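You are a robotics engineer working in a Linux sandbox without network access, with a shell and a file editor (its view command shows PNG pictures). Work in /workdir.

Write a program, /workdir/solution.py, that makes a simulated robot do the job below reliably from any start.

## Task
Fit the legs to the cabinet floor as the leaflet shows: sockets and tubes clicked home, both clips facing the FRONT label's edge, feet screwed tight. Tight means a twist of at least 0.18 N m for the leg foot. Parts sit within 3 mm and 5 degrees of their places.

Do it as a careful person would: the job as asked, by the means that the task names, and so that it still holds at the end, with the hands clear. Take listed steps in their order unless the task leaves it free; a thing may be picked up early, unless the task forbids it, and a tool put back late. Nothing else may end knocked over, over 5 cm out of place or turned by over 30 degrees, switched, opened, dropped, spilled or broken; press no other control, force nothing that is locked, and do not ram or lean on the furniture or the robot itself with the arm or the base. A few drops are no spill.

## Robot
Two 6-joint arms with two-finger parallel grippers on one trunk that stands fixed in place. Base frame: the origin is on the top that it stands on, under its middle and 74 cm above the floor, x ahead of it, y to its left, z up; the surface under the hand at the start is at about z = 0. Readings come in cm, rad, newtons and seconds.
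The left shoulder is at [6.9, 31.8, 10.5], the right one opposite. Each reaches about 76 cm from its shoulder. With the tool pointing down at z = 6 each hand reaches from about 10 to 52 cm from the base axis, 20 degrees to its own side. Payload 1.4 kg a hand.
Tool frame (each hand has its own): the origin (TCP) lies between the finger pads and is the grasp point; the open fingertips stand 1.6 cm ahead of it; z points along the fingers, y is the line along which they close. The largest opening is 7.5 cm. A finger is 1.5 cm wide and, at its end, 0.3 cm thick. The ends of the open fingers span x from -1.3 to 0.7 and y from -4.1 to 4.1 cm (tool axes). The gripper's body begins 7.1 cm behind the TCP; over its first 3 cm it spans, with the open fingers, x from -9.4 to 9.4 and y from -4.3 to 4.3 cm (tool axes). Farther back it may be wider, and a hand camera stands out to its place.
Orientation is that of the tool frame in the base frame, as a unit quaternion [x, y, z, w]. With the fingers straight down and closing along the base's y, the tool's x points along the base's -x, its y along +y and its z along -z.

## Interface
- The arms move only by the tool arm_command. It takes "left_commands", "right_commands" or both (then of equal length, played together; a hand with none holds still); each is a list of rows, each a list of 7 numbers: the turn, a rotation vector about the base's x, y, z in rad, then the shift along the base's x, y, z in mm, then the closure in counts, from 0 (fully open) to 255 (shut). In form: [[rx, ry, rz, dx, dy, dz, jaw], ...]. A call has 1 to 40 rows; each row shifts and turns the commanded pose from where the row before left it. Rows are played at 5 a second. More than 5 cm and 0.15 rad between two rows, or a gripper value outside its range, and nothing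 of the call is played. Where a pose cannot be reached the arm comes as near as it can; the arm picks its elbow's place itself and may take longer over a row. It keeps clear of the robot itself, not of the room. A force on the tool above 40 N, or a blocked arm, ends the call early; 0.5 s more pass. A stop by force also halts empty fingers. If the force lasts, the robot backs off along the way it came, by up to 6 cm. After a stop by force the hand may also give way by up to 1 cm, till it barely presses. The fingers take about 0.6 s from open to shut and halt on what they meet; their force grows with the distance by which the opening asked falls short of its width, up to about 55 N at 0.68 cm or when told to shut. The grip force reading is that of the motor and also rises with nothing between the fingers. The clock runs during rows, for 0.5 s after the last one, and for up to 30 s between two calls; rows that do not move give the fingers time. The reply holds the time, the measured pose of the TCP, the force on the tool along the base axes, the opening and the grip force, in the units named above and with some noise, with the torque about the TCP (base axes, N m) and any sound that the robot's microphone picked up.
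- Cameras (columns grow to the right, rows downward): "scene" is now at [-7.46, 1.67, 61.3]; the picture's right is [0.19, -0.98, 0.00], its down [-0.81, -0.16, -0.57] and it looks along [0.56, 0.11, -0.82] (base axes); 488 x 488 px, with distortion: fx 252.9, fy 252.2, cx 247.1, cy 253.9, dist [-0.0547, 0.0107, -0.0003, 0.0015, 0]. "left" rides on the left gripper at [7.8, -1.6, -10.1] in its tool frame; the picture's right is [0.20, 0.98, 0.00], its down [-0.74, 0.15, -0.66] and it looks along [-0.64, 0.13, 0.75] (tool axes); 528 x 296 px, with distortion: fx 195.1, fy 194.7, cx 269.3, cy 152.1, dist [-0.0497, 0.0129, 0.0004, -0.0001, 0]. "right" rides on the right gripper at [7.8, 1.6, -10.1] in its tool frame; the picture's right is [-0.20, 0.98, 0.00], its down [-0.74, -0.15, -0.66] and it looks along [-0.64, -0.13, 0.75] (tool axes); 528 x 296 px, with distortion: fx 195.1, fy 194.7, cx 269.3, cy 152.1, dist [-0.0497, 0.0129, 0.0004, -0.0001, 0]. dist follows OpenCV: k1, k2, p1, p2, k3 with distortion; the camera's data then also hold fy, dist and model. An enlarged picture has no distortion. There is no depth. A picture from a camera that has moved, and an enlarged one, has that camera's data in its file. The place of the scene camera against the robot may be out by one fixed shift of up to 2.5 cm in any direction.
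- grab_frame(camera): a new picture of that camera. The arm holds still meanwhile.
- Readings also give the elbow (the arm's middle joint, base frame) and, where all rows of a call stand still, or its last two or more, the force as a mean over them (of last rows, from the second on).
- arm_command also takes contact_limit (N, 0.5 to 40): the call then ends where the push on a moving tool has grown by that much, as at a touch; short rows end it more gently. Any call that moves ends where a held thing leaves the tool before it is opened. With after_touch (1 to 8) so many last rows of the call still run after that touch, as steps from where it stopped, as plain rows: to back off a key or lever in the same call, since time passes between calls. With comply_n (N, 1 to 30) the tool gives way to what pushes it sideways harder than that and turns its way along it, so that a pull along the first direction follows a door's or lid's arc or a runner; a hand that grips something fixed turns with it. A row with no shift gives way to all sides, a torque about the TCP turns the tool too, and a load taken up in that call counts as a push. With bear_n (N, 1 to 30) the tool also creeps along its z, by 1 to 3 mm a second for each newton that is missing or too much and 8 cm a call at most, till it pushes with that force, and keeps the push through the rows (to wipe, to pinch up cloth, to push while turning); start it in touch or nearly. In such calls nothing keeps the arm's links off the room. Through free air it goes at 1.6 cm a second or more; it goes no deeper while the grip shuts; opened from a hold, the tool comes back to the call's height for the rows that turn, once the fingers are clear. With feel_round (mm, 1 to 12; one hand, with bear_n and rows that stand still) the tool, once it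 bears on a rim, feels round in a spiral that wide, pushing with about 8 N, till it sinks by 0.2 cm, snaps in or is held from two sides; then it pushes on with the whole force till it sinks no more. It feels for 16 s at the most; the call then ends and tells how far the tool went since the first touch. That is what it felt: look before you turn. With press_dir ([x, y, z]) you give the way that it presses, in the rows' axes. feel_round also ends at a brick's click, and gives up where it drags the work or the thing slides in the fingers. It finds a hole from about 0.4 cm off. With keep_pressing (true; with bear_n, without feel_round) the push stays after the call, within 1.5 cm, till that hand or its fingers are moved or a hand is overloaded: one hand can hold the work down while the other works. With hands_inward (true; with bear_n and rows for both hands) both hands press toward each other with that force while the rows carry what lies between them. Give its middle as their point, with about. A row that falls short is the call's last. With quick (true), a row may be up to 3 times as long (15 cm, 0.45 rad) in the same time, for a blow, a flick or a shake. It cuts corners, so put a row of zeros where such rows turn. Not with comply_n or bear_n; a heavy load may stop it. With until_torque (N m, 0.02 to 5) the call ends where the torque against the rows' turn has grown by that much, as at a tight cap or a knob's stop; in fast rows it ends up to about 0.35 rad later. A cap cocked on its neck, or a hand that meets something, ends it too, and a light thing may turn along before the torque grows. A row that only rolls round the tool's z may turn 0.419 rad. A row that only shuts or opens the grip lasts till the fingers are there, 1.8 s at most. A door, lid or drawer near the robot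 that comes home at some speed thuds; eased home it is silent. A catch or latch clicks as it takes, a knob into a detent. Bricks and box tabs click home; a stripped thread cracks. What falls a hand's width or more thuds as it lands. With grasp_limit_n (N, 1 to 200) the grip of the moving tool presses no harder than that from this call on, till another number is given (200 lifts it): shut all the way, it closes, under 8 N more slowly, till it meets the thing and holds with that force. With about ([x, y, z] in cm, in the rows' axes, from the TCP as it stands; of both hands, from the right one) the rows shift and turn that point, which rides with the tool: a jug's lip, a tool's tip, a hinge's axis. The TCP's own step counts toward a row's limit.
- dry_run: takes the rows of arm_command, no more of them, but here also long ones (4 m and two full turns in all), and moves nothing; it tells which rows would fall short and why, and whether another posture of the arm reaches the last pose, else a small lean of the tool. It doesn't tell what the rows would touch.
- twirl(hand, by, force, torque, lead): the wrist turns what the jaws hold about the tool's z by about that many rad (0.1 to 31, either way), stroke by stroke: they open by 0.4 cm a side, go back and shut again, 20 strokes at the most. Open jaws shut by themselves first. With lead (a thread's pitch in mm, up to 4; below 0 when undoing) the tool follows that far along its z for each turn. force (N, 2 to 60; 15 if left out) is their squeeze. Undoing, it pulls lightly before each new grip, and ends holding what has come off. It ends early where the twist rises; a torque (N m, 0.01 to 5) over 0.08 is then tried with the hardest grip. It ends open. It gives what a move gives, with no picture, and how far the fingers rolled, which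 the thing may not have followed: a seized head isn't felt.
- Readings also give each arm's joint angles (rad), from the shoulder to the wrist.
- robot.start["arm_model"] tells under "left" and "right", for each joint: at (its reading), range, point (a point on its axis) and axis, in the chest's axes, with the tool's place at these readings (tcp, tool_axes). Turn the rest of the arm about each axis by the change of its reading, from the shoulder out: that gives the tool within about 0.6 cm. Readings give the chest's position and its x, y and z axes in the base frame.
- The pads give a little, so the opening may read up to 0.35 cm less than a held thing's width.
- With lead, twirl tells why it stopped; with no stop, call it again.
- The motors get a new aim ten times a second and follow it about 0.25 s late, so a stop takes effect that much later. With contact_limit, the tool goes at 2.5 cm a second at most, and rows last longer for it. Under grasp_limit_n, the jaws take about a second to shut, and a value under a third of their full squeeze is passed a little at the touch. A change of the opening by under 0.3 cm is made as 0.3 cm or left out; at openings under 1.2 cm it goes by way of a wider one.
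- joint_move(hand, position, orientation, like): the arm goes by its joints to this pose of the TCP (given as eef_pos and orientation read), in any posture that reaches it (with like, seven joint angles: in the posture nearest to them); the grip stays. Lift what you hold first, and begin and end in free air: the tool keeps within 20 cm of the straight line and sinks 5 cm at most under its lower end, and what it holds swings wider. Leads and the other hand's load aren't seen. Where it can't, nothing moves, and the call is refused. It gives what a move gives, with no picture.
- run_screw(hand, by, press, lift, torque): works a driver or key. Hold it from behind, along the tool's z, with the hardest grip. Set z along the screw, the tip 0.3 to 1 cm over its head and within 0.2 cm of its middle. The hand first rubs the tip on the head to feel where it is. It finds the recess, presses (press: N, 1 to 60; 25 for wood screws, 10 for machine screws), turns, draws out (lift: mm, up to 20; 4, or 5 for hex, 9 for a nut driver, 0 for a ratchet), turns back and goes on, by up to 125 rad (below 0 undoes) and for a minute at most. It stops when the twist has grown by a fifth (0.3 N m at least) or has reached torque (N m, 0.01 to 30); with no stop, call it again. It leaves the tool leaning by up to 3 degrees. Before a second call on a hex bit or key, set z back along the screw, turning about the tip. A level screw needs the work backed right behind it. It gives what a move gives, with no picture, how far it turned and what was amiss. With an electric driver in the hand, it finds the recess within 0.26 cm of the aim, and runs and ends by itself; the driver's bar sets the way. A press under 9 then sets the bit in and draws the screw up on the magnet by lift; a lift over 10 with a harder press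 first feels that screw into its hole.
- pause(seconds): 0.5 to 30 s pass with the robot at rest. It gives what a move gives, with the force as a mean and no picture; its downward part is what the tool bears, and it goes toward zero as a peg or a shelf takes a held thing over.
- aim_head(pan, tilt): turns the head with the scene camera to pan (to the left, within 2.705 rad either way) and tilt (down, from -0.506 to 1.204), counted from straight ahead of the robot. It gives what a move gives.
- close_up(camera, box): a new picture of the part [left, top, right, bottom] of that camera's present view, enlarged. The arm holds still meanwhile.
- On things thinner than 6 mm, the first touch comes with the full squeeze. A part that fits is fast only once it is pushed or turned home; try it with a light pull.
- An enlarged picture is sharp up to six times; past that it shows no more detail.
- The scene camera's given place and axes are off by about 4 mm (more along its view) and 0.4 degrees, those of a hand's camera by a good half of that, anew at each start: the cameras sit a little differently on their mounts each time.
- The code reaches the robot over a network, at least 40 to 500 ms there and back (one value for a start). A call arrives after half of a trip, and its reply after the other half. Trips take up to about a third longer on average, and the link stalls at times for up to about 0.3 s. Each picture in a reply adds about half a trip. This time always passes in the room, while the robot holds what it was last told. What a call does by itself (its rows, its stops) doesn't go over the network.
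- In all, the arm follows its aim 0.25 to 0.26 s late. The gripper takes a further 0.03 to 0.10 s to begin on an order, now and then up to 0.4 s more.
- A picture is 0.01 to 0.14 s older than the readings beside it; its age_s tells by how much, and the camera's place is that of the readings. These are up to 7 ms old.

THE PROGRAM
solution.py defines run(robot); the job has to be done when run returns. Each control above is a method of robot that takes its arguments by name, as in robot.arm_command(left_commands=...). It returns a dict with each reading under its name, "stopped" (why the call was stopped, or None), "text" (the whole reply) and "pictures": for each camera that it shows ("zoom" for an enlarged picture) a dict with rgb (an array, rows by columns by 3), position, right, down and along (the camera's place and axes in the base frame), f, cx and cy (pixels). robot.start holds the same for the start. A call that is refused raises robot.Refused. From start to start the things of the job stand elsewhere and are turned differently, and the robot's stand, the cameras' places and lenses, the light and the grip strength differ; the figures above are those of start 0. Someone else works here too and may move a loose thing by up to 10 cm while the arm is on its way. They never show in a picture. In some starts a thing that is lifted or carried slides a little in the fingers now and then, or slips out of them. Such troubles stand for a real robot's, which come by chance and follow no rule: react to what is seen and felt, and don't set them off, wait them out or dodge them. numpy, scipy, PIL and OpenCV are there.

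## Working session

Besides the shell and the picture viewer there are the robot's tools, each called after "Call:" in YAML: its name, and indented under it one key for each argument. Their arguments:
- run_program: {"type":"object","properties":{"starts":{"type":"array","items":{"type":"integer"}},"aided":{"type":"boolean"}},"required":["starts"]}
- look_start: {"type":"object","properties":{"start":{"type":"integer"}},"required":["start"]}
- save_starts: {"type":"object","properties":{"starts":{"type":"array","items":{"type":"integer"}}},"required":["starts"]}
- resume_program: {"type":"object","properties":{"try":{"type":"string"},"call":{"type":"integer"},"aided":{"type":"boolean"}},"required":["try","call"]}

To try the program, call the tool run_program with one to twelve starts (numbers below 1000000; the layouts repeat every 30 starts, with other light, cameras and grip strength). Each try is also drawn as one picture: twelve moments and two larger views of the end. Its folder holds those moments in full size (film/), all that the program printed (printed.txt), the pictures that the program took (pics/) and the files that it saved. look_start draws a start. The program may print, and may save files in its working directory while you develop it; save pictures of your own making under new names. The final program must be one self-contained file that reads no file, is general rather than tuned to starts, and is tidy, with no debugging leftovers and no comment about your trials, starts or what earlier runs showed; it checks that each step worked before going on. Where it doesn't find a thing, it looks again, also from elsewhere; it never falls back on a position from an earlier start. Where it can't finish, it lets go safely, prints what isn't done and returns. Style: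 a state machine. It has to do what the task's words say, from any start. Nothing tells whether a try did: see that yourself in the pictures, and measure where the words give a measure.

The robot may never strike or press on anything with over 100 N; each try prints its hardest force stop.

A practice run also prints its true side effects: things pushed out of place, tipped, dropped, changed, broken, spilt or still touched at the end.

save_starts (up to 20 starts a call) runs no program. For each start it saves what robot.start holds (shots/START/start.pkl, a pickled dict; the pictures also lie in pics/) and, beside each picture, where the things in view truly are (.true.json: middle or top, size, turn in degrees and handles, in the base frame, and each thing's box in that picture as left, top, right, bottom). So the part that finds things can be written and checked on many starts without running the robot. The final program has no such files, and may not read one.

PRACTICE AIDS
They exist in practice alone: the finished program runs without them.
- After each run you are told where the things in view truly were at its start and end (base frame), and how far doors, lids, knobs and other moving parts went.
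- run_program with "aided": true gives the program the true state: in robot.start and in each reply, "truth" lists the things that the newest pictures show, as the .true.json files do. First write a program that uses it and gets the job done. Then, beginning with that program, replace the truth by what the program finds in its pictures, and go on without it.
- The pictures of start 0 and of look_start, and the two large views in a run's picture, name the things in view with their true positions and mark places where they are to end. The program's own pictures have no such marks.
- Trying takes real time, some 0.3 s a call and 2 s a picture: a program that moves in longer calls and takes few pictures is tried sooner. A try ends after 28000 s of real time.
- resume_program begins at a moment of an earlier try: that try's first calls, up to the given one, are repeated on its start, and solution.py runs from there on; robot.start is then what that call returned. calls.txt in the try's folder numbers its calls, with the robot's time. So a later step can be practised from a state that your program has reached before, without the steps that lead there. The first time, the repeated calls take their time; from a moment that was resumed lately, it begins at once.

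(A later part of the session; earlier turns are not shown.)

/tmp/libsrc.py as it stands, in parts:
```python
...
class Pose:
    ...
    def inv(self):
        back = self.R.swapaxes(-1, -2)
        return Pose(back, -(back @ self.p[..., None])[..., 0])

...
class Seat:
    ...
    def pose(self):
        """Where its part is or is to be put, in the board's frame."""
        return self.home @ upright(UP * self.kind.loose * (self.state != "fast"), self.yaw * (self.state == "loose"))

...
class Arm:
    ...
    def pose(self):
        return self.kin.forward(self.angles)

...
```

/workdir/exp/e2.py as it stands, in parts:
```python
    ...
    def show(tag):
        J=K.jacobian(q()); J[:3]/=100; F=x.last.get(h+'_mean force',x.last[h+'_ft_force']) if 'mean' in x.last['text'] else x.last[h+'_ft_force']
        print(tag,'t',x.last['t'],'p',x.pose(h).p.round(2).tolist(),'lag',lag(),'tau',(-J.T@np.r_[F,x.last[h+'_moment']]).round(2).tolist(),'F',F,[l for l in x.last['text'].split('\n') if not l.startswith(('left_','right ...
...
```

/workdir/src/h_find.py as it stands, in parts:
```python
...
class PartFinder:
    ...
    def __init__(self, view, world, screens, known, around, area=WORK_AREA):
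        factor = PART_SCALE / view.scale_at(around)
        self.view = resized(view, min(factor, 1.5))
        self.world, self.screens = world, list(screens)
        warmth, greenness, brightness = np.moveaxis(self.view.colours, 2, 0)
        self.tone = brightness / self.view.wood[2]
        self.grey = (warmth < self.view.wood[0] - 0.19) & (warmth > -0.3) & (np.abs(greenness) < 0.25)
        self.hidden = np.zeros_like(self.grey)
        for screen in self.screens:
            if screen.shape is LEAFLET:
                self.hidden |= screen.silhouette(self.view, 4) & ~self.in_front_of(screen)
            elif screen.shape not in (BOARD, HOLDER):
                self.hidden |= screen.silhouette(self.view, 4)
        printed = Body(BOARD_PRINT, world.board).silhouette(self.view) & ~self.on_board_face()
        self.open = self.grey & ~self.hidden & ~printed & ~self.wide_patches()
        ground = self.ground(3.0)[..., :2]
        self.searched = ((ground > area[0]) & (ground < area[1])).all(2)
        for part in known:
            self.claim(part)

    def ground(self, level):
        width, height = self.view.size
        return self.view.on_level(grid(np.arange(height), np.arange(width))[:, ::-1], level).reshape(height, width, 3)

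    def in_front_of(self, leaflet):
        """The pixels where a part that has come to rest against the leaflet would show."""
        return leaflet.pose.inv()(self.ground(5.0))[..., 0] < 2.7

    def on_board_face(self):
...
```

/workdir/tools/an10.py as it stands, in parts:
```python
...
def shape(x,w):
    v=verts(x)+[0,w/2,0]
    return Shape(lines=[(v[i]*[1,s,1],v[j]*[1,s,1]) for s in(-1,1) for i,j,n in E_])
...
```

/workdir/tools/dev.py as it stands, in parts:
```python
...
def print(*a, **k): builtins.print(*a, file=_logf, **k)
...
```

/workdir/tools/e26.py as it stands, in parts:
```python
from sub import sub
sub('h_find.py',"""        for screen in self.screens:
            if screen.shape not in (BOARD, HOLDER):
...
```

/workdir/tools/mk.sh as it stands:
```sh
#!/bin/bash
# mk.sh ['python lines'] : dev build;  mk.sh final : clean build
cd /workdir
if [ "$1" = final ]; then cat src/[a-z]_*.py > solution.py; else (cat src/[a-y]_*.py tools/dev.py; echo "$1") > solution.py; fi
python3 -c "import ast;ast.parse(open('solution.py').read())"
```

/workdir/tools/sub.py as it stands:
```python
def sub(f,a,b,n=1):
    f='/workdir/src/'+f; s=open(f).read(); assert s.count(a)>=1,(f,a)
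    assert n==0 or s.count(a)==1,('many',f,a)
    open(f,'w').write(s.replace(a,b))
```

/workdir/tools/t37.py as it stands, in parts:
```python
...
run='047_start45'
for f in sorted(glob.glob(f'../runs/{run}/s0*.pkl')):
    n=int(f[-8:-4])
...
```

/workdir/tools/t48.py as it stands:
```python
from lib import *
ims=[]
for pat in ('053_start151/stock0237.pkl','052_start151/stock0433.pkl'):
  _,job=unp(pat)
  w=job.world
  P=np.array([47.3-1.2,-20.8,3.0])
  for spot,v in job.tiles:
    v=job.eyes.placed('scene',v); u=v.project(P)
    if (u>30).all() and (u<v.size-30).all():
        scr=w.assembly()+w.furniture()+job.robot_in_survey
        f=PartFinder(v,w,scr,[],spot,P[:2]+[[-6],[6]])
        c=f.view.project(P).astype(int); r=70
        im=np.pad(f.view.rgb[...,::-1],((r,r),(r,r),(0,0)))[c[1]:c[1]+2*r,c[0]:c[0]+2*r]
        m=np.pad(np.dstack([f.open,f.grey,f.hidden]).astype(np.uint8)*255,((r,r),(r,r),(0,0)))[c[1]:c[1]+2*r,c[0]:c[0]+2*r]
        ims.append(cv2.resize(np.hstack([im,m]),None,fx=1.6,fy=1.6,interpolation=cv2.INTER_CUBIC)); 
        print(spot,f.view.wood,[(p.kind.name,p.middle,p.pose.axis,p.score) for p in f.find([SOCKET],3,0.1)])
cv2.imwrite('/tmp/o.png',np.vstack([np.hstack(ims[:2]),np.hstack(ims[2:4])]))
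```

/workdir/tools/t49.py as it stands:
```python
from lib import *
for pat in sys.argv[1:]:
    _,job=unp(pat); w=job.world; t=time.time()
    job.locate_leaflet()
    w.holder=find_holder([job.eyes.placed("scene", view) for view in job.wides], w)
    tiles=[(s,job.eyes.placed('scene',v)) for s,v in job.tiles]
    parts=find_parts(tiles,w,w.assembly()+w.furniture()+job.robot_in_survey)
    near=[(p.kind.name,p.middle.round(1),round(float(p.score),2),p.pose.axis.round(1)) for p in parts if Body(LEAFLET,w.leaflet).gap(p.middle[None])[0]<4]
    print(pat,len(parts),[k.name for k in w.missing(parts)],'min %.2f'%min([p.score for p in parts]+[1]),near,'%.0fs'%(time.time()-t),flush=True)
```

View /tmp/o.png

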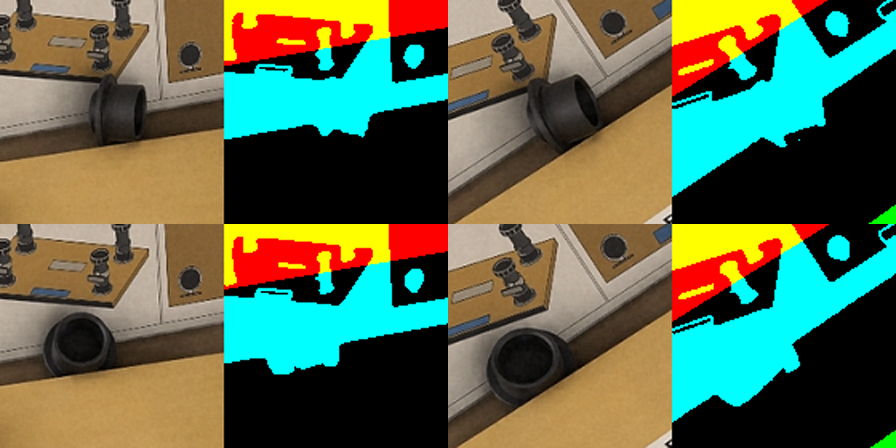

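```bash
cd /workdir && cat > tools/e27.py <<'E'
from sub import sub
sub('h_find.py',"""& ~self.in_front_of(screen)""","""& ~self.dark_in_front_of(screen)""")
sub('h_find.py',"""    def in_front_of(self, leaflet):
        \"\"\"The pixels where a part that has come to rest against the leaflet would show.\"\"\"
        return leaflet.pose.inv()(self.ground(5.0))[..., 0] < 2.7
""","""    def dark_in_front_of(self, leaflet):
        \"\"\"The pixels that may show a part which has come to rest against the leaflet.\"\"\"
        return (leaflet.pose.inv()(self.ground(5.0))[..., 0] < 2.7) & (self.tone < 0.8)
""")
E
cd tools; python3 e27.py; python3 t48.py; sed -n '/^class Unseen/,$p' ../src/i_plan.py; grep -n "def next_outlook" -A28 ../src/i_plan.py
```

```text
[48.    -7.333  2.   ] [  0.511   0.072 118.682] [('socket', array([ 46.988, -20.729,   2.599]), array([ 0.878,  0.383, -0.287]), np.float64(0.3170262097273723))]
[ 48.    -37.333   2.   ] [ 0.513  0.077 97.88 ] [('socket', array([ 47.333, -20.739,   2.591]), array([ 0.853,  0.436, -0.287]), np.float64(0.286866217754454))]
[48.    -7.333  2.   ] [  0.511   0.073 118.626] [('socket', array([ 47.495, -17.986,   2.605]), array([ 0.934,  0.212, -0.287]), np.float64(0.5540628958696825))]
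[ 48.    -37.333   2.   ] [ 0.512  0.077 98.341] [('socket', array([ 47.416, -17.765,   2.604]), array([ 0.919,  0.272, -0.287]), np.float64(0.49291471069227333))]
class Unseen:
    """Spots on the table, each weighted by how likely it is that a part there has been overlooked."""

    def __init__(self, world):
        self.world = world
        spots = grid(np.arange(-2, 64, 4.0), world.board.p[1] + np.arange(-60, 56, 4.0), [3.0])
        self.spots = spots[Body(LEAFLET, world.leaflet).gap(spots) > 1]
        self.weights = np.ones(len(self.spots))

    def seen_from(self, eye, screens, camera=None):
        """Which spots, with the room for a part round them, are in full view."""
        around = (self.spots[:, None] + grid([-2, 2], [-2, 2], [0])).reshape(-1, 3)
        seen = unhidden(eye, around, self.world.bodies() + list(screens)).reshape(-1, 4).all(1)
        return seen & in_sight(camera, self.spots, 36) if camera else seen

    def strike(self, eye, screens, camera=None):
        self.weights[self.seen_from(eye, screens, camera)] *= 0.04
        if camera:
            self.weights[in_sight(camera, self.spots, 36)] *= 0.6
        for body in screens + self.world.bodies():
            self.weights[body.gap(self.spots) < 0.5] = 0


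def outlooks(arm):
    """Joint angles from which the hand's camera looks down on the table, and the camera's poses there."""
    heading, radius, height, lean, roll = grid(np.arange(-1.8, 1.81, 0.2), [15, 21, 27, 33, 39], [17, 23],
                                               [-0.3, 0, 0.3, 0.6], np.arange(-1.8, 1.81, 0.6)).T
    places = np.c_[radius * np.cos(heading), radius * np.sin(heading), height] + arm.kin.base * [1, 1, 0]
    tools = Pose(tool_turn(heading, lean, roll), places)
    q, room = arm.solve(tools.R, tools.p)
    usable = (room > 0.12) & (arm.misgivings(tools) < 0.1)
    return q[usable], tools[usable] @ arm.mount


def in_sight(cameras, points, farthest):
    """For each camera pose, which of the points lie well inside its picture and beside the fingers."""
    x, y, z = np.moveaxis(cameras.inv()(points), -1, 0)
    return (np.abs(x) < 1.1 * z) & (np.abs(y) < 0.65 * z) & ((y < 0.1 * z) | (np.abs(x) > 0.7 * z)) & (z < farthest)
433:    def next_outlook(self, unseen, busy_arm):
434-        """The arm and the posture from which a hand's camera sees most of what has not been seen."""
435-        options = []
436-        for arm in self.arms.values():
437-            q, cameras = outlooks(arm)
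438-            best = np.argsort(-(in_sight(cameras, unseen.spots, 36) @ unseen.weights))[:150]
439-            for k in best[self.around(arm, floor=10.0).clearance(q[best], FULL_OPENING) > 0.5][:40]:
440-                screens = arm_base(arm.kin) + arm_links(arm.kin, q[k])[:1]
441-                gain = unseen.weights @ unseen.seen_from(cameras.p[k], screens, cameras[k])
442-                options.append((gain * (1.0 if arm is busy_arm else 0.8), arm, q[k]))
443-        if not options:
444-            raise Trouble("no hand can look further")
445-        return max(options, key=lambda option: option[0])[1:]
446-
447-
448-class Unseen:
449-    """Spots on the table, each weighted by how likely it is that a part there has been overlooked."""
450-
451-    def __init__(self, world):
452-        self.world = world
453-        spots = grid(np.arange(-2, 64, 4.0), world.board.p[1] + np.arange(-60, 56, 4.0), [3.0])
454-        self.spots = spots[Body(LEAFLET, world.leaflet).gap(spots) > 1]
455-        self.weights = np.ones(len(self.spots))
456-
457-    def seen_from(self, eye, screens, camera=None):
458-        """Which spots, with the room for a part round them, are in full view."""
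459-        around = (self.spots[:, None] + grid([-2, 2], [-2, 2], [0])).reshape(-1, 3)
460-        seen = unhidden(eye, around, self.world.bodies() + list(screens)).reshape(-1, 4).all(1)
461-        return seen & in_sight(camera, self.spots, 36) if camera else seen
```

```bash
cd /workdir && tools/mk.sh "RESUME='052_start151/s0184.pkl'
STOP=lambda j,n: j.world.seats[3].state=='fast' or j.setbacks>4"
```

```text
(no output)
```

Call:
resume_program:
  try: "052_start151"
  call: 184
  aided: true

```text
start 151: the program ran to its end; ended at 786 s after 213 calls; force stops 0; side effects: none; picture: runs/054_start151/film.png
truly, at the start (base frame, cm): cabinet floor middle [32.0, -19.0, 1.1], turned -90.0 degrees; toe kick clip middle [42.4, 10.3, 0.9], turned 61.0 degrees; toe kick clip middle [53.5, 19.7, 0.9], turned -142.0 degrees; leg socket middle [15.9, 11.9, 1.9], turned 129.0 degrees; leg tube middle [24.1, -47.1, 4.4], turned -77.0 degrees; leg foot middle [18.2, -64.0, 2.3], turned 167.0 degrees; leg socket middle [19.9, 23.3, 1.9], turned -104.0 degrees; leg tube middle [32.4, -45.6, 4.4], turned -110.0 degrees; leg foot middle [38.6, -73.5, 2.3], turned 11.0 degrees; leg socket middle [27.1, 9.1, 1.9], turned -85.0 degrees; leg tube middle [39.5, -47.2, 4.4], turned -90.0 degrees; leg foot middle [57.5, -56.6, 2.3], turned -163.0 degrees; leg socket middle [30.2, 21.9, 1.9], turned -117.0 degrees; leg tube middle [51.8, -45.4, 4.4], turned -80.0 degrees; leg foot middle [8.7, -44.2, 2.3], turned -53.0 degrees; foot holder middle [34.5, -58.5, 1.1], turned -90.0 degrees
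truly, at the end (base frame, cm): cabinet floor middle [32.0, -19.0, 1.1], turned -90.0 degrees; toe kick clip middle [42.4, 10.3, 0.9], turned 61.0 degrees; toe kick clip middle [53.5, 19.7, 0.9], turned -142.0 degrees; leg socket middle [40.0, -33.5, 3.0], turned 39.0 degrees; leg tube middle [24.1, -47.1, 4.4], turned -77.0 degrees; leg foot middle [18.2, -64.0, 2.3], turned 167.0 degrees; leg socket middle [40.0, -4.5, 3.0], turned 106.0 degrees; leg tube middle [32.4, -45.6, 4.4], turned -110.0 degrees; leg socket middle [24.5, -33.5, 3.0], turned -17.0 degrees; leg tube middle [39.5, -47.2, 4.4], turned -90.0 degrees; leg foot middle [57.5, -56.6, 2.3], turned -163.0 degrees; leg socket middle [24.5, -4.5, 3.0], turned -119.0 degrees; leg tube middle [51.8, -45.4, 4.4], turned -80.0 degrees; leg foot middle [8.7, -44.2, 2.3], turned -53.0 degrees; foot holder middle [34.5, -58.5, 1.1], turned -90.0 degrees; leg leaflet middle [59.1, -19.9, 13.3], turned -88.0 degrees
t=786 setbacks 4 fast 4
```

```bash
cd /workdir && grep -n "Setback\|part m\|PICK\|SHIFT\|PRESS\|SET_DOWN" runs/054_start151/log.txt | cut -c1-150 | head -30
```

```text
31:Setback: no socket is in sight
72:     part m0.44 n398 [-4.5 -5.8  0.4 -0.2  1.5 -0. ] (11) f001
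81:Setback: no socket is in sight
107:     part m0.76 n345 [-1.4 -4.3  0.8 -3.  -1.8  0. ] (11) f002
110:[326] t=644 PICK right the front right socket at [ 45.9 -21.1   2.9] tilt 79 grasp 44 w4.3 tool 37 stand [ 24. -18.   2.]
111:     part m0.65 n453 [ 2.2  4.7  2.1  0.3 -0.2  0.4] (1) f003
114:Setback: the right hand closed to 0.0 cm, not to 4.3 cm
134:     part m0.62 n288 [-0.9  0.9 -0.3  2.5  2.3  0.3] (11) f004
137:[375] t=750 PICK right the front right socket at [ 46.4 -18.1   2.3] tilt 25 grasp 0 w4.3 tool 25 stand None
138:     part m0.66 n413 [ 2.6 -0.   0.2 -0.  -0.   0.2] (1) f005
148:[392] t=779 PRESS 
```

```bash
cd /workdir/tools && ls ../runs/0{51,52}*/stock00[0-9][0-9].pkl | sed 's#../runs/##' | xargs -P2 -n5 python3 t49.py 2>&1 | cut -c1-170; cd ..; awk 'length>120' src/*.py
```

```text
051_start130/stock0061.pkl 14 [] min 0.68 [] 17s
051_start120/stock0061.pkl 14 [] min 0.57 [] 31s
051_start132/stock0061.pkl 14 [] min 0.60 [] 23s
051_start123/stock0061.pkl 14 [] min 0.65 [] 24s
051_start133/stock0061.pkl 14 [] min 0.60 [] 23s
051_start124/stock0061.pkl 14 [] min 0.62 [] 25s
051_start134/stock0061.pkl 14 [] min 0.60 [] 24s
051_start125/stock0061.pkl 14 [] min 0.63 [] 22s
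051_start135/stock0061.pkl 14 [] min 0.55 [] 34s
051_start129/stock0061.pkl 14 [] min 0.62 [] 21s
051_start136/stock0061.pkl 14 [] min 0.64 [] 20s
052_start157/stock0061.pkl 13 ['foot'] min 0.63 [] 42s
051_start137/stock0061.pkl 14 [] min 0.62 [('tube', array([ 51.8, -45.1,   4.4]), 0.76, array([-0.,  0.,  1.]))] 29s
052_start158/stock0061.pkl 14 [] min 0.53 [] 28s
052_start151/stock0061.pkl 14 [] min 0.61 [] 27s
052_start161/stock0061.pkl 14 [] min 0.61 [] 31s
052_start152/stock0061.pkl 14 [] min 0.62 [] 29s
052_start156/stock0061.pkl 14 [] min 0.64 [] 21s
052_start162/stock0061.pkl 14 [] min 0.57 [] 25s
052_start168/stock0061.pkl 14 [] min 0.61 [] 23s
```

```bash
cd /workdir && tools/mk.sh final && wc solution.py && sed -n 1,30p solution.py && tail -6 solution.py && grep -n "print(\|open(\|import " solution.py && cp solution.py /workdir/tools/final_v1.py
```

```text
  2542  15002 129743 solution.py
"""Fits four legs (socket, tube, clip, foot) to a cabinet floor. Lengths are in cm, angles in rad."""
import math
from functools import cache, cached_property
from typing import NamedTuple

import cv2
import numpy as np
from scipy import ndimage
from scipy.optimize import least_squares, linear_sum_assignment
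from scipy.spatial import ConvexHull
from scipy.spatial.transform import Rotation

AHEAD, LEFT, UP = np.eye(3)
HANDS = ("left", "right")


def unit(v):
    v = np.asarray(v, float)
    return v / np.maximum(np.linalg.norm(v, axis=-1, keepdims=True), 1e-12)


def turn(rotvec):
    return Rotation.from_rotvec(rotvec).as_matrix()


def turn_about(axis, angle):
    return turn(np.multiply.outer(angle, axis))


def rotvec(matrix):
        print("Not done: " + ", ".join(str(seat) for seat in self.world.seats if seat.state != "fast") + ".")


def run(robot):
    job = Job(robot)
    job.run(job.survey)
2:import math
3:from functools import cache, cached_property
4:from typing import NamedTuple
6:import cv2
7:import numpy as np
8:from scipy import ndimage
9:from scipy.optimize import least_squares, linear_sum_assignment
10:from scipy.spatial import ConvexHull
11:from scipy.spatial.transform import Rotation
1156:    def in_the_open(pose):
1990:        print(f"Setback: {reason}")
2510:        print("Done: all four legs are fitted.")
2536:            print(f"The hands could not be cleared: {trouble}")
2537:        print("Not done: " + ", ".join(str(seat) for seat in self.world.seats if seat.state != "fast") + ".")
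```

Call:
run_program:
  starts: [20,21,22,23,24,25,26,27,28,29]
  aided: false

```text
start 20: the program ran to its end; ended at 1219 s after 707 calls; force stops 0; side effects: none; picture: runs/055_start20/film.png
truly, at the start (base frame, cm): cabinet floor middle [27.0, -14.0, 1.1], turned -90.0 degrees; toe kick clip middle [41.8, 15.4, 0.9], turned -48.0 degrees; toe kick clip middle [49.0, 26.3, 0.9], turned -161.0 degrees; leg socket middle [11.0, 15.9, 1.9], turned -62.0 degrees; leg foot middle [13.9, -56.1, 2.3], turned 117.0 degrees; leg socket middle [21.7, 24.4, 1.9], turned -101.0 degrees; leg tube middle [22.0, -40.9, 4.4], turned -98.0 degrees; leg foot middle [46.7, -53.8, 2.3], turned -53.0 degrees; leg socket middle [30.7, 14.6, 1.9], turned -86.0 degrees; leg tube middle [34.6, -41.1, 2.1], turned 162.0 degrees; leg socket middle [30.5, 23.1, 1.9], turned -96.0 degrees; leg tube middle [46.0, -41.9, 2.1], turned 111.0 degrees; leg foot middle [24.9, -48.9, 3.3], turned 31.0 degrees; foot holder middle [29.5, -53.5, 1.1], turned -90.0 degrees; leg leaflet middle [55.9, -14.0, 13.3], turned -90.0 degrees
truly, at the end (base frame, cm): cabinet floor middle [27.0, -14.0, 1.1], turned -90.0 degrees; toe kick clip middle [18.7, 0.6, 7.7], turned -91.0 degrees; toe kick clip middle [18.7, -28.5, 7.7], turned -90.0 degrees; leg socket middle [34.9, -28.5, 3.0], turned -137.0 degrees; leg tube middle [34.9, -28.5, 6.8], turned -3.0 degrees; leg foot middle [34.9, -28.5, 10.9], turned -169.0 degrees; leg socket middle [19.5, 0.5, 3.0], turned -102.0 degrees; leg tube middle [19.5, 0.5, 6.8], turned 6.0 degrees; leg foot middle [35.0, 0.5, 10.9], turned 20.0 degrees; leg socket middle [19.4, -28.5, 3.0], turned 48.0 degrees; leg tube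 middle [19.4, -28.5, 6.8], turned -134.0 degrees; leg foot middle [19.4, -28.5, 10.9], turned -63.0 degrees; leg socket middle [35.0, 0.5, 3.0], turned -128.0 degrees; leg tube middle [35.0, 0.5, 6.8], turned -98.0 degrees; leg foot middle [19.5, 0.5, 10.9], turned 133.0 degrees; foot holder middle [29.2, -53.7, 1.1], turned -93.0 degrees
Setback: the left hand did not get down to the clip
Done: all four legs are fitted.

start 21: the program ran to its end; ended at 1175 s after 719 calls; force stops 0; side effects: none; picture: runs/055_start21/film.png
truly, at the start (base frame, cm): cabinet floor middle [32.0, 1.0, 1.1], turned -90.0 degrees; toe kick clip middle [52.4, 29.9, 0.9], turned -38.0 degrees; toe kick clip middle [51.9, 41.6, 0.9], turned -34.0 degrees; leg socket middle [26.9, 29.2, 1.9], turned -165.0 degrees; leg tube middle [12.9, -13.2, 4.4], turned -82.0 degrees; leg socket middle [22.8, 40.6, 1.9], turned -63.0 degrees; leg tube middle [28.5, -27.3, 4.4], turned -87.0 degrees; leg socket middle [35.4, 28.8, 1.9], turned -83.0 degrees; leg tube middle [38.4, -26.8, 4.4], turned -112.0 degrees; leg foot middle [49.2, -36.0, 2.3], turned -45.0 degrees; leg socket middle [31.9, 42.0, 1.9], turned -101.0 degrees; leg tube middle [46.7, -27.6, 4.4], turned -76.0 degrees; leg foot middle [47.3, -45.8, 2.3], turned 31.0 degrees; foot holder middle [34.5, -38.5, 1.1], turned -90.0 degrees; leg leaflet middle [59.4, 1.0, 13.3], turned -92.0 degrees
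truly, at the end (base frame, cm): cabinet floor middle [31.9, 1.0, 1.1], turned -90.0 degrees; toe kick clip middle [23.7, 15.5, 7.7], turned -90.0 degrees; toe kick clip middle [23.7, -13.4, 7.7], turned -91.0 degrees; leg socket middle [39.9, 15.5, 3.0], turned -149.0 degrees; leg tube middle [39.9, 15.5, 6.8], turned -22.0 degrees; leg foot middle [39.9, -13.5, 10.9], turned 64.0 degrees; leg socket middle [24.4, 15.5, 3.0], turned 178.0 degrees; leg tube middle [39.9, -13.5, 6.8], turned -72.0 degrees; leg foot middle [24.4, -13.5, 10.9], turned -30.0 degrees; leg socket middle [39.9, -13.5, 3.0], turned -129.0 degrees; leg tube middle [24.4, -13.5, 6.8], turned 92.0 degrees; leg foot middle [39.9, 15.5, 10.9], turned 15.0 degrees; leg socket middle [24.4, -13.5, 3.0], turned -85.0 degrees; leg tube middle [24.4, 15.5, 6.8], turned -45.0 degrees; leg foot middle [24.4, 15.5, 10.9], turned -172.0 degrees; foot holder middle [34.5, -38.5, 1.1], turned -90.0 degrees
Setback: the right arm was stopped: stopped in row 5 (right hand): the held thing left the tool; the commanded pose is now the measured one
Setback: the right arm was stopped: stopped in row 5 (right hand): the held thing left the tool; the commanded pose is now the measured one
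Done: all four legs are fitted.

start 22: the program ran to its end; ended at 1108 s after 568 calls; force stops 0; side effects: none; picture: runs/055_start22/film.png
truly, at the start (base frame, cm): cabinet floor middle [32.0, -19.0, 1.1], turned -90.0 degrees; toe kick clip middle [52.1, 9.0, 0.9], turned -71.0 degrees; toe kick clip middle [43.1, 23.1, 0.9], turned 170.0 degrees; leg socket middle [23.0, 9.2, 1.9], turned -83.0 degrees; leg tube middle [25.5, -45.9, 4.4], turned -82.0 degrees; leg foot middle [39.6, -54.3, 2.3], turned -83.0 degrees; leg socket middle [20.2, 22.0, 1.9], turned -69.0 degrees; leg tube middle [32.3, -45.7, 4.4], turned -84.0 degrees; leg foot middle [55.3, -68.1, 2.3], turned -172.0 degrees; leg socket middle [33.1, 10.7, 1.9], turned -77.0 degrees; leg tube middle [38.6, -44.7, 4.4], turned -91.0 degrees; leg foot middle [63.8, -53.2, 2.3], turned 38.0 degrees; leg socket middle [31.3, 19.8, 1.9], turned -114.0 degrees; leg tube middle [48.7, -48.4, 4.4], turned -111.0 degrees; leg foot middle [10.9, -48.1, 2.3], turned -14.0 degrees; foot holder middle [32.6, -60.0, 1.1], turned -61.0 degrees
truly, at the end (base frame, cm): cabinet floor middle [31.9, -19.0, 1.1], turned -90.0 degrees; toe kick clip middle [23.7, -4.5, 7.7], turned -90.0 degrees; toe kick clip middle [23.7, -33.5, 7.7], turned -90.0 degrees; leg socket middle [39.9, -33.5, 3.0], turned -158.0 degrees; leg tube middle [39.9, -33.5, 6.8], turned -53.0 degrees; leg foot middle [24.4, -33.5, 10.9], turned -128.0 degrees; leg socket middle [39.9, -4.5, 3.0], turned 37.0 degrees; leg tube middle [24.4, -4.5, 6.8], turned -9.0 degrees; leg foot middle [39.9, -33.5, 10.9], turned -126.0 degrees; leg socket middle [24.4, -33.5, 3.0], turned 44.0 degrees; leg tube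 middle [24.4, -33.5, 6.8], turned -91.0 degrees; leg foot middle [39.9, -4.5, 10.9], turned 99.0 degrees; leg socket middle [24.4, -4.5, 3.0], turned 172.0 degrees; leg tube middle [39.9, -4.5, 6.8], turned -95.0 degrees; leg foot middle [24.4, -4.5, 10.9], turned 122.0 degrees; foot holder middle [32.6, -60.0, 1.1], turned -61.0 degrees
Done: all four legs are fitted.

start 23: the program ran to its end; ended at 1237 s after 595 calls; force stops 0; side effects: none; picture: runs/055_start23/film.png
truly, at the start (base frame, cm): cabinet floor middle [32.0, -19.0, 1.1], turned -90.0 degrees; toe kick clip middle [46.8, 8.2, 0.9], turned -77.0 degrees; toe kick clip middle [56.9, 16.1, 0.9], turned -161.0 degrees; leg socket middle [19.2, 10.1, 1.9], turned -101.0 degrees; leg tube middle [23.8, -45.2, 4.4], turned -91.0 degrees; leg foot middle [25.5, -53.5, 2.3], turned 41.0 degrees; leg socket middle [22.3, 21.9, 1.9], turned -105.0 degrees; leg tube middle [31.7, -45.0, 4.4], turned -94.0 degrees; leg foot middle [55.1, -67.7, 2.3], turned 9.0 degrees; leg socket middle [27.3, 6.1, 1.9], turned -86.0 degrees; leg tube middle [38.7, -45.7, 4.4], turned -104.0 degrees; leg foot middle [21.1, -69.4, 2.3], turned -29.0 degrees; leg socket middle [35.6, 14.2, 1.9], turned -75.0 degrees; leg tube middle [51.2, -44.2, 4.4], turned -87.0 degrees; leg foot middle [51.2, -55.7, 2.3], turned -176.0 degrees; foot holder middle [34.5, -58.5, 1.1], turned -90.0 degrees
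truly, at the end (base frame, cm): cabinet floor middle [32.0, -19.0, 1.1], turned -90.0 degrees; toe kick clip middle [23.7, -4.4, 7.7], turned -90.0 degrees; toe kick clip middle [23.7, -33.5, 7.7], turned -90.0 degrees; leg socket middle [40.0, -33.5, 3.0], turned -174.0 degrees; leg tube middle [24.5, -4.5, 6.8], turned -1.0 degrees; leg foot middle [40.0, -33.5, 10.9], turned 71.0 degrees; leg socket middle [40.0, -4.5, 3.0], turned 0.0 degrees; leg tube middle [24.5, -33.5, 6.8], turned -94.0 degrees; leg foot middle [40.0, -4.5, 10.9], turned 83.0 degrees; leg socket middle [24.5, -33.5, 3.0], turned 170.0 degrees; leg tube middle [40.0, -33.5, 6.8], turned -89.0 degrees; leg foot middle [24.5, -4.5, 10.9], turned 107.0 degrees; leg socket middle [24.5, -4.5, 3.0], turned -60.0 degrees; leg tube middle [40.0, -4.5, 6.8], turned -71.0 degrees; leg foot middle [24.5, -33.5, 10.9], turned -162.0 degrees; foot holder middle [34.5, -58.5, 1.1], turned -90.0 degrees
Done: all four legs are fitted.

start 24: the program ran to its end; ended at 1176 s after 696 calls; force stops 0; side effects: none; picture: runs/055_start24/film.png
truly, at the start (base frame, cm): cabinet floor middle [27.0, -19.0, 1.1], turned -90.0 degrees; toe kick clip middle [45.0, 11.7, 0.9], turned 60.0 degrees; toe kick clip middle [40.1, 21.5, 0.9], turned 36.0 degrees; leg socket middle [15.6, 8.4, 1.9], turned -100.0 degrees; leg tube middle [20.0, -44.6, 2.1], turned -177.0 degrees; leg foot middle [4.5, -48.7, 2.3], turned -111.0 degrees; leg socket middle [19.0, 20.3, 1.9], turned -99.0 degrees; leg tube middle [27.0, -45.8, 4.4], turned -90.0 degrees; leg foot middle [53.3, -55.9, 2.3], turned -67.0 degrees; leg socket middle [28.3, 8.7, 1.9], turned -86.0 degrees; leg tube middle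 [33.6, -45.4, 4.4], turned -93.0 degrees; leg foot middle [31.8, -72.5, 2.3], turned -36.0 degrees; leg socket middle [29.7, 18.1, 1.9], turned 39.0 degrees; leg tube middle [44.6, -45.2, 2.1], turned -160.0 degrees; foot holder middle [29.5, -58.5, 1.1], turned -90.0 degrees; leg leaflet middle [52.6, -15.9, 13.3], turned -90.0 degrees
truly, at the end (base frame, cm): cabinet floor middle [26.9, -19.0, 1.1], turned -90.0 degrees; toe kick clip middle [18.7, -4.4, 7.7], turned -91.0 degrees; toe kick clip middle [18.7, -33.5, 7.7], turned -90.0 degrees; leg socket middle [19.4, -33.5, 3.0], turned -147.0 degrees; leg tube middle [34.9, -33.5, 6.8], turned -153.0 degrees; leg foot middle [19.4, -4.5, 10.9], turned 55.0 degrees; leg socket middle [19.4, -4.5, 3.0], turned -115.0 degrees; leg tube middle [19.4, -4.5, 6.8], turned 15.0 degrees; leg foot middle [34.9, -4.5, 10.9], turned 9.0 degrees; leg socket middle [34.9, -33.5, 3.0], turned -145.0 degrees; leg tube middle [34.9, -4.5, 6.8], turned -19.0 degrees; leg foot middle [34.9, -33.5, 10.9], turned 23.0 degrees; leg socket middle [34.9, -4.5, 3.0], turned 23.0 degrees; leg tube middle [19.4, -33.5, 6.8], turned 162.0 degrees; leg foot middle [19.4, -33.5, 10.9], turned 43.0 degrees; foot holder middle [29.5, -58.5, 1.1], turned -90.0 degrees
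Setback: the clip is no longer at [40.3 21.4  0.9]
Done: all four legs are fitted.

start 25: the program ran to its end; ended at 1169 s after 567 calls; force stops 0; side effects: none; picture: runs/055_start25/film.png
truly, at the start (base frame, cm): cabinet floor middle [32.0, -19.0, 1.1], turned -90.0 degrees; toe kick clip middle [46.8, 10.5, 0.9], turned -26.0 degrees; toe kick clip middle [42.9, 23.7, 0.9], turned -142.0 degrees; leg socket middle [17.7, 9.6, 1.9], turned -114.0 degrees; leg tube middle [22.3, -50.1, 4.4], turned -66.0 degrees; leg foot middle [59.0, -47.6, 2.3], turned 38.0 degrees; leg socket middle [27.7, 24.6, 1.9], turned -74.0 degrees; leg tube middle [29.8, -46.8, 4.4], turned -84.0 degrees; leg socket middle [26.9, 8.2, 1.9], turned -177.0 degrees; leg tube middle [37.2, -47.6, 4.4], turned -93.0 degrees; leg foot middle [15.5, -62.2, 2.3], turned -147.0 degrees; leg socket middle [35.7, 13.8, 1.9], turned 64.0 degrees; leg tube middle [50.7, -44.4, 4.4], turned -92.0 degrees; leg foot middle [49.8, -62.5, 2.3], turned 62.0 degrees; foot holder middle [34.5, -58.5, 1.1], turned -90.0 degrees
truly, at the end (base frame, cm): cabinet floor middle [31.9, -19.0, 1.1], turned -90.0 degrees; toe kick clip middle [23.6, -4.5, 7.7], turned -91.0 degrees; toe kick clip middle [23.6, -33.4, 7.7], turned -90.0 degrees; leg socket middle [39.9, -33.5, 3.0], turned 171.0 degrees; leg tube middle [24.4, -33.5, 6.8], turned -51.0 degrees; leg foot middle [39.9, -4.5, 10.9], turned 83.0 degrees; leg socket middle [39.9, -4.5, 3.0], turned 16.0 degrees; leg tube middle [39.9, -33.5, 6.8], turned -53.0 degrees; leg foot middle [39.9, -33.5, 10.9], turned -170.0 degrees; leg socket middle [24.4, -33.5, 3.0], turned 79.0 degrees; leg tube middle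 [24.4, -4.5, 6.8], turned -3.0 degrees; leg foot middle [24.4, -4.5, 10.9], turned -11.0 degrees; leg socket middle [24.4, -4.5, 3.0], turned 78.0 degrees; leg tube middle [39.9, -4.5, 6.8], turned -77.0 degrees; leg foot middle [24.4, -33.5, 10.9], turned 78.0 degrees; foot holder middle [34.5, -58.5, 1.1], turned -90.0 degrees
Done: all four legs are fitted.

start 26: the program ran to its end; ended at 1114 s after 648 calls; force stops 0; side effects: none; picture: runs/055_start26/film.png
truly, at the start (base frame, cm): cabinet floor middle [32.0, -19.0, 1.1], turned -90.0 degrees; toe kick clip middle [55.3, 5.5, 0.9], turned -81.0 degrees; toe kick clip middle [44.4, 15.8, 0.9], turned -172.0 degrees; leg socket middle [23.5, 8.2, 1.9], turned -78.0 degrees; leg tube middle [25.6, -46.6, 4.4], turned -65.0 degrees; leg foot middle [47.9, -55.1, 2.3], turned 8.0 degrees; leg socket middle [16.8, 21.3, 1.9], turned -83.0 degrees; leg tube middle [32.0, -45.8, 4.4], turned -90.0 degrees; leg foot middle [34.0, -72.6, 2.3], turned -178.0 degrees; leg socket middle [34.2, 11.0, 1.9], turned -89.0 degrees; leg tube middle [38.6, -48.2, 4.4], turned -91.0 degrees; leg foot middle [8.6, -55.9, 2.3], turned 131.0 degrees; leg socket middle [30.5, 21.5, 1.9], turned -70.0 degrees; leg tube middle [46.0, -45.8, 4.4], turned -90.0 degrees; leg foot middle [25.9, -65.3, 2.3], turned -172.0 degrees; foot holder middle [34.2, -59.4, 1.1], turned -85.0 degrees
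truly, at the end (base frame, cm): cabinet floor middle [31.9, -19.0, 1.1], turned -90.0 degrees; toe kick clip middle [23.6, -33.5, 7.7], turned -90.0 degrees; toe kick clip middle [23.7, -4.5, 7.7], turned -90.0 degrees; leg socket middle [39.9, -33.5, 3.0], turned -151.0 degrees; leg tube middle [39.9, -33.5, 6.8], turned -35.0 degrees; leg foot middle [40.0, -4.5, 10.9], turned 125.0 degrees; leg socket middle [40.0, -4.5, 3.0], turned 126.0 degrees; leg tube middle [40.0, -4.5, 6.8], turned -16.0 degrees; leg foot middle [24.4, -33.5, 10.9], turned -135.0 degrees; leg socket middle [24.4, -33.5, 3.0], turned 30.0 degrees; leg tube middle [24.4, -33.5, 6.8], turned -91.0 degrees; leg foot middle [24.5, -4.5, 10.9], turned -80.0 degrees; leg socket middle [24.5, -4.5, 3.0], turned -70.0 degrees; leg tube middle [24.5, -4.5, 6.8], turned -17.0 degrees; leg foot middle [39.9, -33.5, 10.9], turned -172.0 degrees; foot holder middle [34.2, -59.4, 1.1], turned -85.0 degrees
Done: all four legs are fitted.

start 27: the program ran to its end; ended at 1031 s after 606 calls; force stops 0; side effects: none; picture: runs/055_start27/film.png
truly, at the start (base frame, cm): cabinet floor middle [32.0, -19.0, 1.1], turned -90.0 degrees; toe kick clip middle [45.3, 9.3, 0.9], turned -49.0 degrees; toe kick clip middle [56.1, 12.0, 0.9], turned -111.0 degrees; leg socket middle [25.6, 10.8, 1.9], turned 20.0 degrees; leg tube middle [21.9, -46.3, 4.4], turned -102.0 degrees; leg socket middle [19.8, 22.1, 1.9], turned -73.0 degrees; leg tube middle [31.0, -46.2, 4.4], turned -94.0 degrees; leg foot middle [30.9, -67.6, 2.3], turned -149.0 degrees; leg socket middle [35.3, 7.6, 1.9], turned -85.0 degrees; leg tube middle [39.5, -46.0, 2.1], turned 9.0 degrees; leg foot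 middle [49.0, -57.2, 2.3], turned -110.0 degrees; leg socket middle [36.6, 21.3, 1.9], turned -86.0 degrees; leg tube middle [52.3, -47.1, 4.4], turned -71.0 degrees; leg foot middle [13.3, -51.1, 2.3], turned 77.0 degrees; foot holder middle [34.5, -58.5, 1.1], turned -90.0 degrees
truly, at the end (base frame, cm): cabinet floor middle [31.9, -19.0, 1.1], turned -90.0 degrees; toe kick clip middle [23.7, -4.5, 7.7], turned -90.0 degrees; toe kick clip middle [23.7, -33.5, 7.7], turned -89.0 degrees; leg socket middle [24.5, -33.5, 3.0], turned -85.0 degrees; leg tube middle [40.0, -33.5, 6.8], turned -58.0 degrees; leg foot middle [39.9, -4.5, 10.9], turned 179.0 degrees; leg socket middle [39.9, -4.5, 3.0], turned 136.0 degrees; leg tube middle [24.4, -4.5, 6.8], turned -6.0 degrees; leg foot middle [40.0, -33.5, 10.9], turned -74.0 degrees; leg socket middle [40.0, -33.5, 3.0], turned -145.0 degrees; leg tube middle [39.9, -4.5, 6.8], turned -115.0 degrees; leg foot middle [24.5, -33.5, 10.9], turned -96.0 degrees; leg socket middle [24.4, -4.5, 3.0], turned -87.0 degrees; leg tube middle [24.5, -33.5, 6.8], turned -12.0 degrees; leg foot middle [24.4, -4.5, 10.9], turned -149.0 degrees; foot holder middle [34.5, -58.5, 1.1], turned -90.0 degrees
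Done: all four legs are fitted.

start 28: the program ran to its end; ended at 922 s after 572 calls; force stops 0; side effects: none; picture: runs/055_start28/film.png
truly, at the start (base frame, cm): cabinet floor middle [32.0, -19.0, 1.1], turned -90.0 degrees; toe kick clip middle [43.9, 8.6, 0.9], turned -51.0 degrees; toe kick clip middle [51.2, 19.9, 0.9], turned 112.0 degrees; leg socket middle [22.6, 10.5, 1.9], turned 123.0 degrees; leg tube middle [21.8, -46.0, 4.4], turned -72.0 degrees; leg foot middle [53.0, -66.1, 2.3], turned 24.0 degrees; leg socket middle [22.0, 19.7, 1.9], turned -108.0 degrees; leg tube middle [33.5, -46.9, 2.1], turned -9.0 degrees; leg foot middle [65.1, -46.7, 2.3], turned 80.0 degrees; leg socket middle [33.8, 9.6, 1.9], turned -95.0 degrees; leg tube middle [39.3, -45.9, 4.4], turned -88.0 degrees; leg socket middle [33.5, 18.1, 1.9], turned -100.0 degrees; leg tube middle [49.9, -44.6, 4.4], turned -71.0 degrees; leg foot middle [25.9, -71.2, 2.3], turned -76.0 degrees; foot holder middle [34.5, -58.5, 1.1], turned -90.0 degrees
truly, at the end (base frame, cm): cabinet floor middle [31.9, -19.0, 1.1], turned -90.0 degrees; toe kick clip middle [23.7, -4.5, 7.7], turned -90.0 degrees; toe kick clip middle [23.6, -33.5, 7.7], turned -90.0 degrees; leg socket middle [39.9, -33.5, 3.0], turned 48.0 degrees; leg tube middle [39.9, -33.5, 6.8], turned -27.0 degrees; leg foot middle [39.9, -4.5, 10.9], turned 99.0 degrees; leg socket middle [39.9, -4.5, 3.0], turned 117.0 degrees; leg tube middle [24.4, -33.5, 6.8], turned -123.0 degrees; leg foot middle [24.4, -33.5, 10.9], turned 52.0 degrees; leg socket middle [24.4, -33.5, 3.0], turned 25.0 degrees; leg tube middle [24.4, -4.5, 6.8], turned -13.0 degrees; leg foot middle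 [39.9, -33.5, 10.9], turned 133.0 degrees; leg socket middle [24.4, -4.5, 3.0], turned -131.0 degrees; leg tube middle [39.9, -4.5, 6.8], turned -57.0 degrees; leg foot middle [24.4, -4.5, 10.9], turned 46.0 degrees; foot holder middle [34.5, -58.5, 1.1], turned -90.0 degrees
Done: all four legs are fitted.

start 29: the program ran to its end; ended at 1078 s after 620 calls; force stops 0; side effects: none; picture: runs/055_start29/film.png
truly, at the start (base frame, cm): cabinet floor middle [27.0, -19.0, 1.1], turned -90.0 degrees; toe kick clip middle [46.5, 10.2, 0.9], turned -70.0 degrees; toe kick clip middle [37.6, 17.5, 0.9], turned -110.0 degrees; leg socket middle [12.9, 8.9, 1.9], turned -122.0 degrees; leg tube middle [19.9, -46.0, 4.4], turned -87.0 degrees; leg foot middle [15.1, -57.3, 2.3], turned -27.0 degrees; leg socket middle [22.3, 10.2, 1.9], turned -113.0 degrees; leg tube middle [27.0, -45.8, 4.4], turned -90.0 degrees; leg foot middle [19.5, -71.8, 2.3], turned 79.0 degrees; leg socket middle [30.9, 9.3, 1.9], turned -95.0 degrees; leg tube middle [33.8, -44.5, 2.1], turned -5.0 degrees; leg socket middle [19.8, 22.5, 1.9], turned -109.0 degrees; leg tube middle [47.5, -47.0, 4.4], turned -60.0 degrees; leg foot middle [31.8, -57.9, 2.3], turned -58.0 degrees; foot holder middle [23.5, -58.2, 1.1], turned -97.0 degrees; leg leaflet middle [54.5, -19.7, 13.3], turned -90.0 degrees
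truly, at the end (base frame, cm): cabinet floor middle [26.9, -19.0, 1.1], turned -90.0 degrees; toe kick clip middle [18.7, -4.4, 7.7], turned -90.0 degrees; toe kick clip middle [18.7, -33.5, 7.7], turned -90.0 degrees; leg socket middle [19.4, -33.5, 3.0], turned 103.0 degrees; leg tube middle [19.4, -33.5, 6.8], turned -88.0 degrees; leg foot middle [34.9, -33.5, 10.9], turned -27.0 degrees; leg socket middle [34.9, -4.5, 3.0], turned -144.0 degrees; leg tube middle [34.9, -4.5, 6.8], turned -15.0 degrees; leg foot middle [19.4, -4.5, 10.9], turned -148.0 degrees; leg socket middle [34.9, -33.5, 3.0], turned -156.0 degrees; leg tube middle [19.4, -4.5, 6.8], turned -60.0 degrees; leg foot middle [34.9, -4.5, 10.9], turned -33.0 degrees; leg socket middle [19.4, -4.5, 3.0], turned -139.0 degrees; leg tube middle [34.9, -33.5, 6.8], turned -46.0 degrees; leg foot middle [19.4, -33.5, 10.9], turned -43.0 degrees; foot holder middle [23.5, -58.2, 1.1], turned -97.0 degrees
Done: all four legs are fitted.
```

View /workdir/runs/055_start21/film.png

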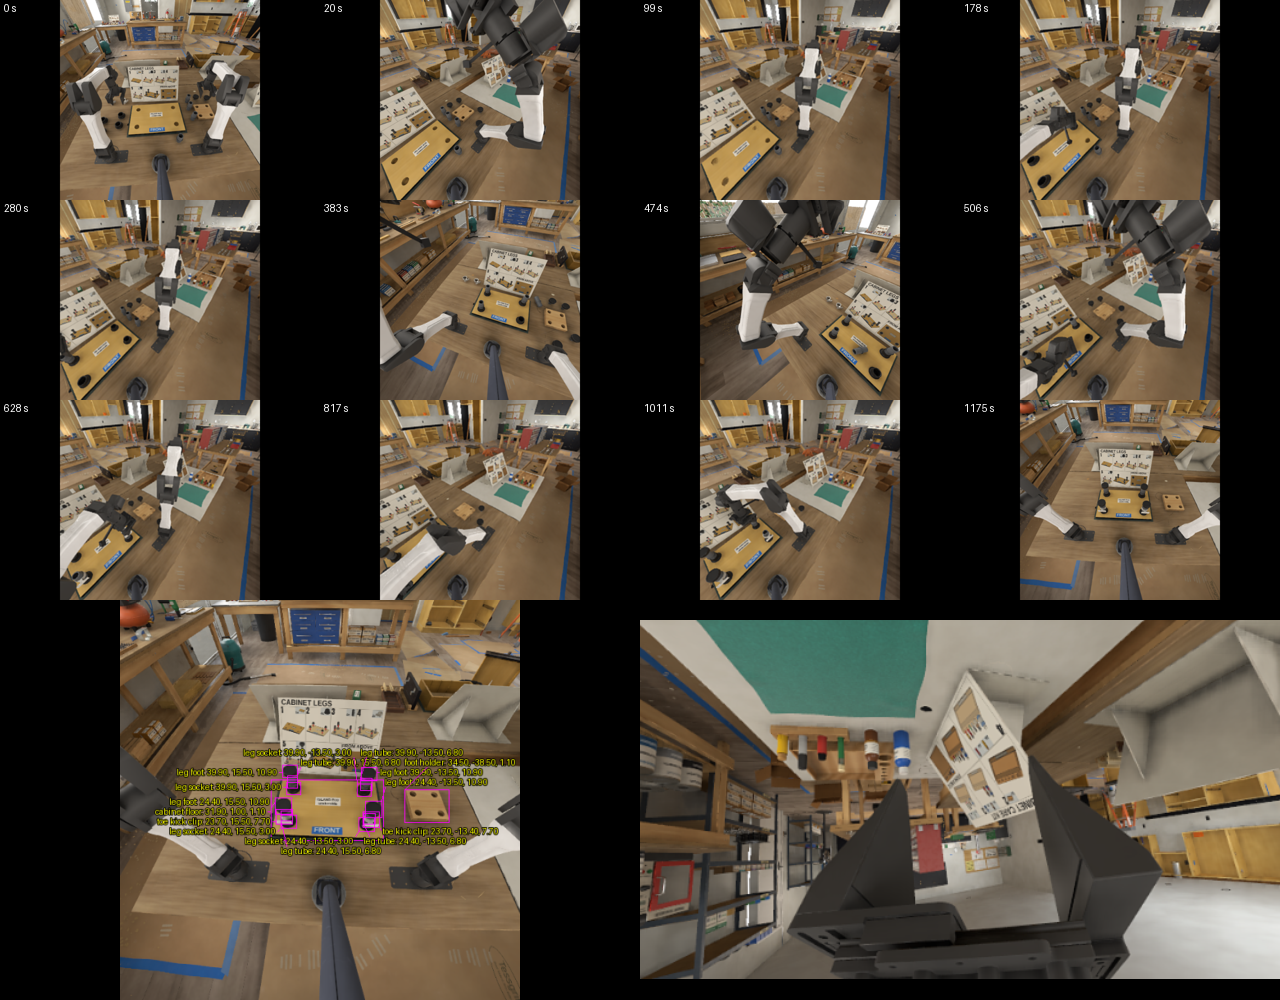

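```bash
cd /workdir; ls runs/055_start20 runs/055_start20/film; head -3 runs/055_start21/calls.txt; python3 -c "
from PIL import Image
print(Image.open('runs/055_start21/film.png').size)"
```

```text
runs/055_start20:
calls.txt
film
film.png
pics
printed.txt
solution.py

runs/055_start20/film:
00_0s.png
01_23s.png
02_67s.png
03_156s.png
04_256s.png
05_352s.png
06_538s.png
07_579s.png
08_718s.png
09_889s.png
10_1043s.png
11_1219s.png
1 0.1 s grab_frame
2 0.1 s grab_frame
3 0.2 s grab_frame
(1280, 1000)
```

```bash
cd /workdir && python3 - <<'E'
import cv2,glob,numpy as np
ims=[]
for s in range(20,30):
    fs=sorted(glob.glob(f'runs/055_start{s}/pics/*_zoom.png'),key=lambda f:int(f.split('/')[-1].split('_')[0]))
    im=cv2.imread(fs[-5]); h,w=im.shape[:2]; im=im[int(.12*h):int(.8*h)]
    im=cv2.resize(im,(330,225),interpolation=cv2.INTER_AREA); cv2.putText(im,str(s),(4,18),0,.6,(0,255,255),2); ims.append(im)
ims+=[ims[0]*0]*2
cv2.imwrite('/tmp/o.png',np.vstack([np.hstack(ims[i:i+4]) for i in (0,4,8)]))
E
```

```text
(no output)
```

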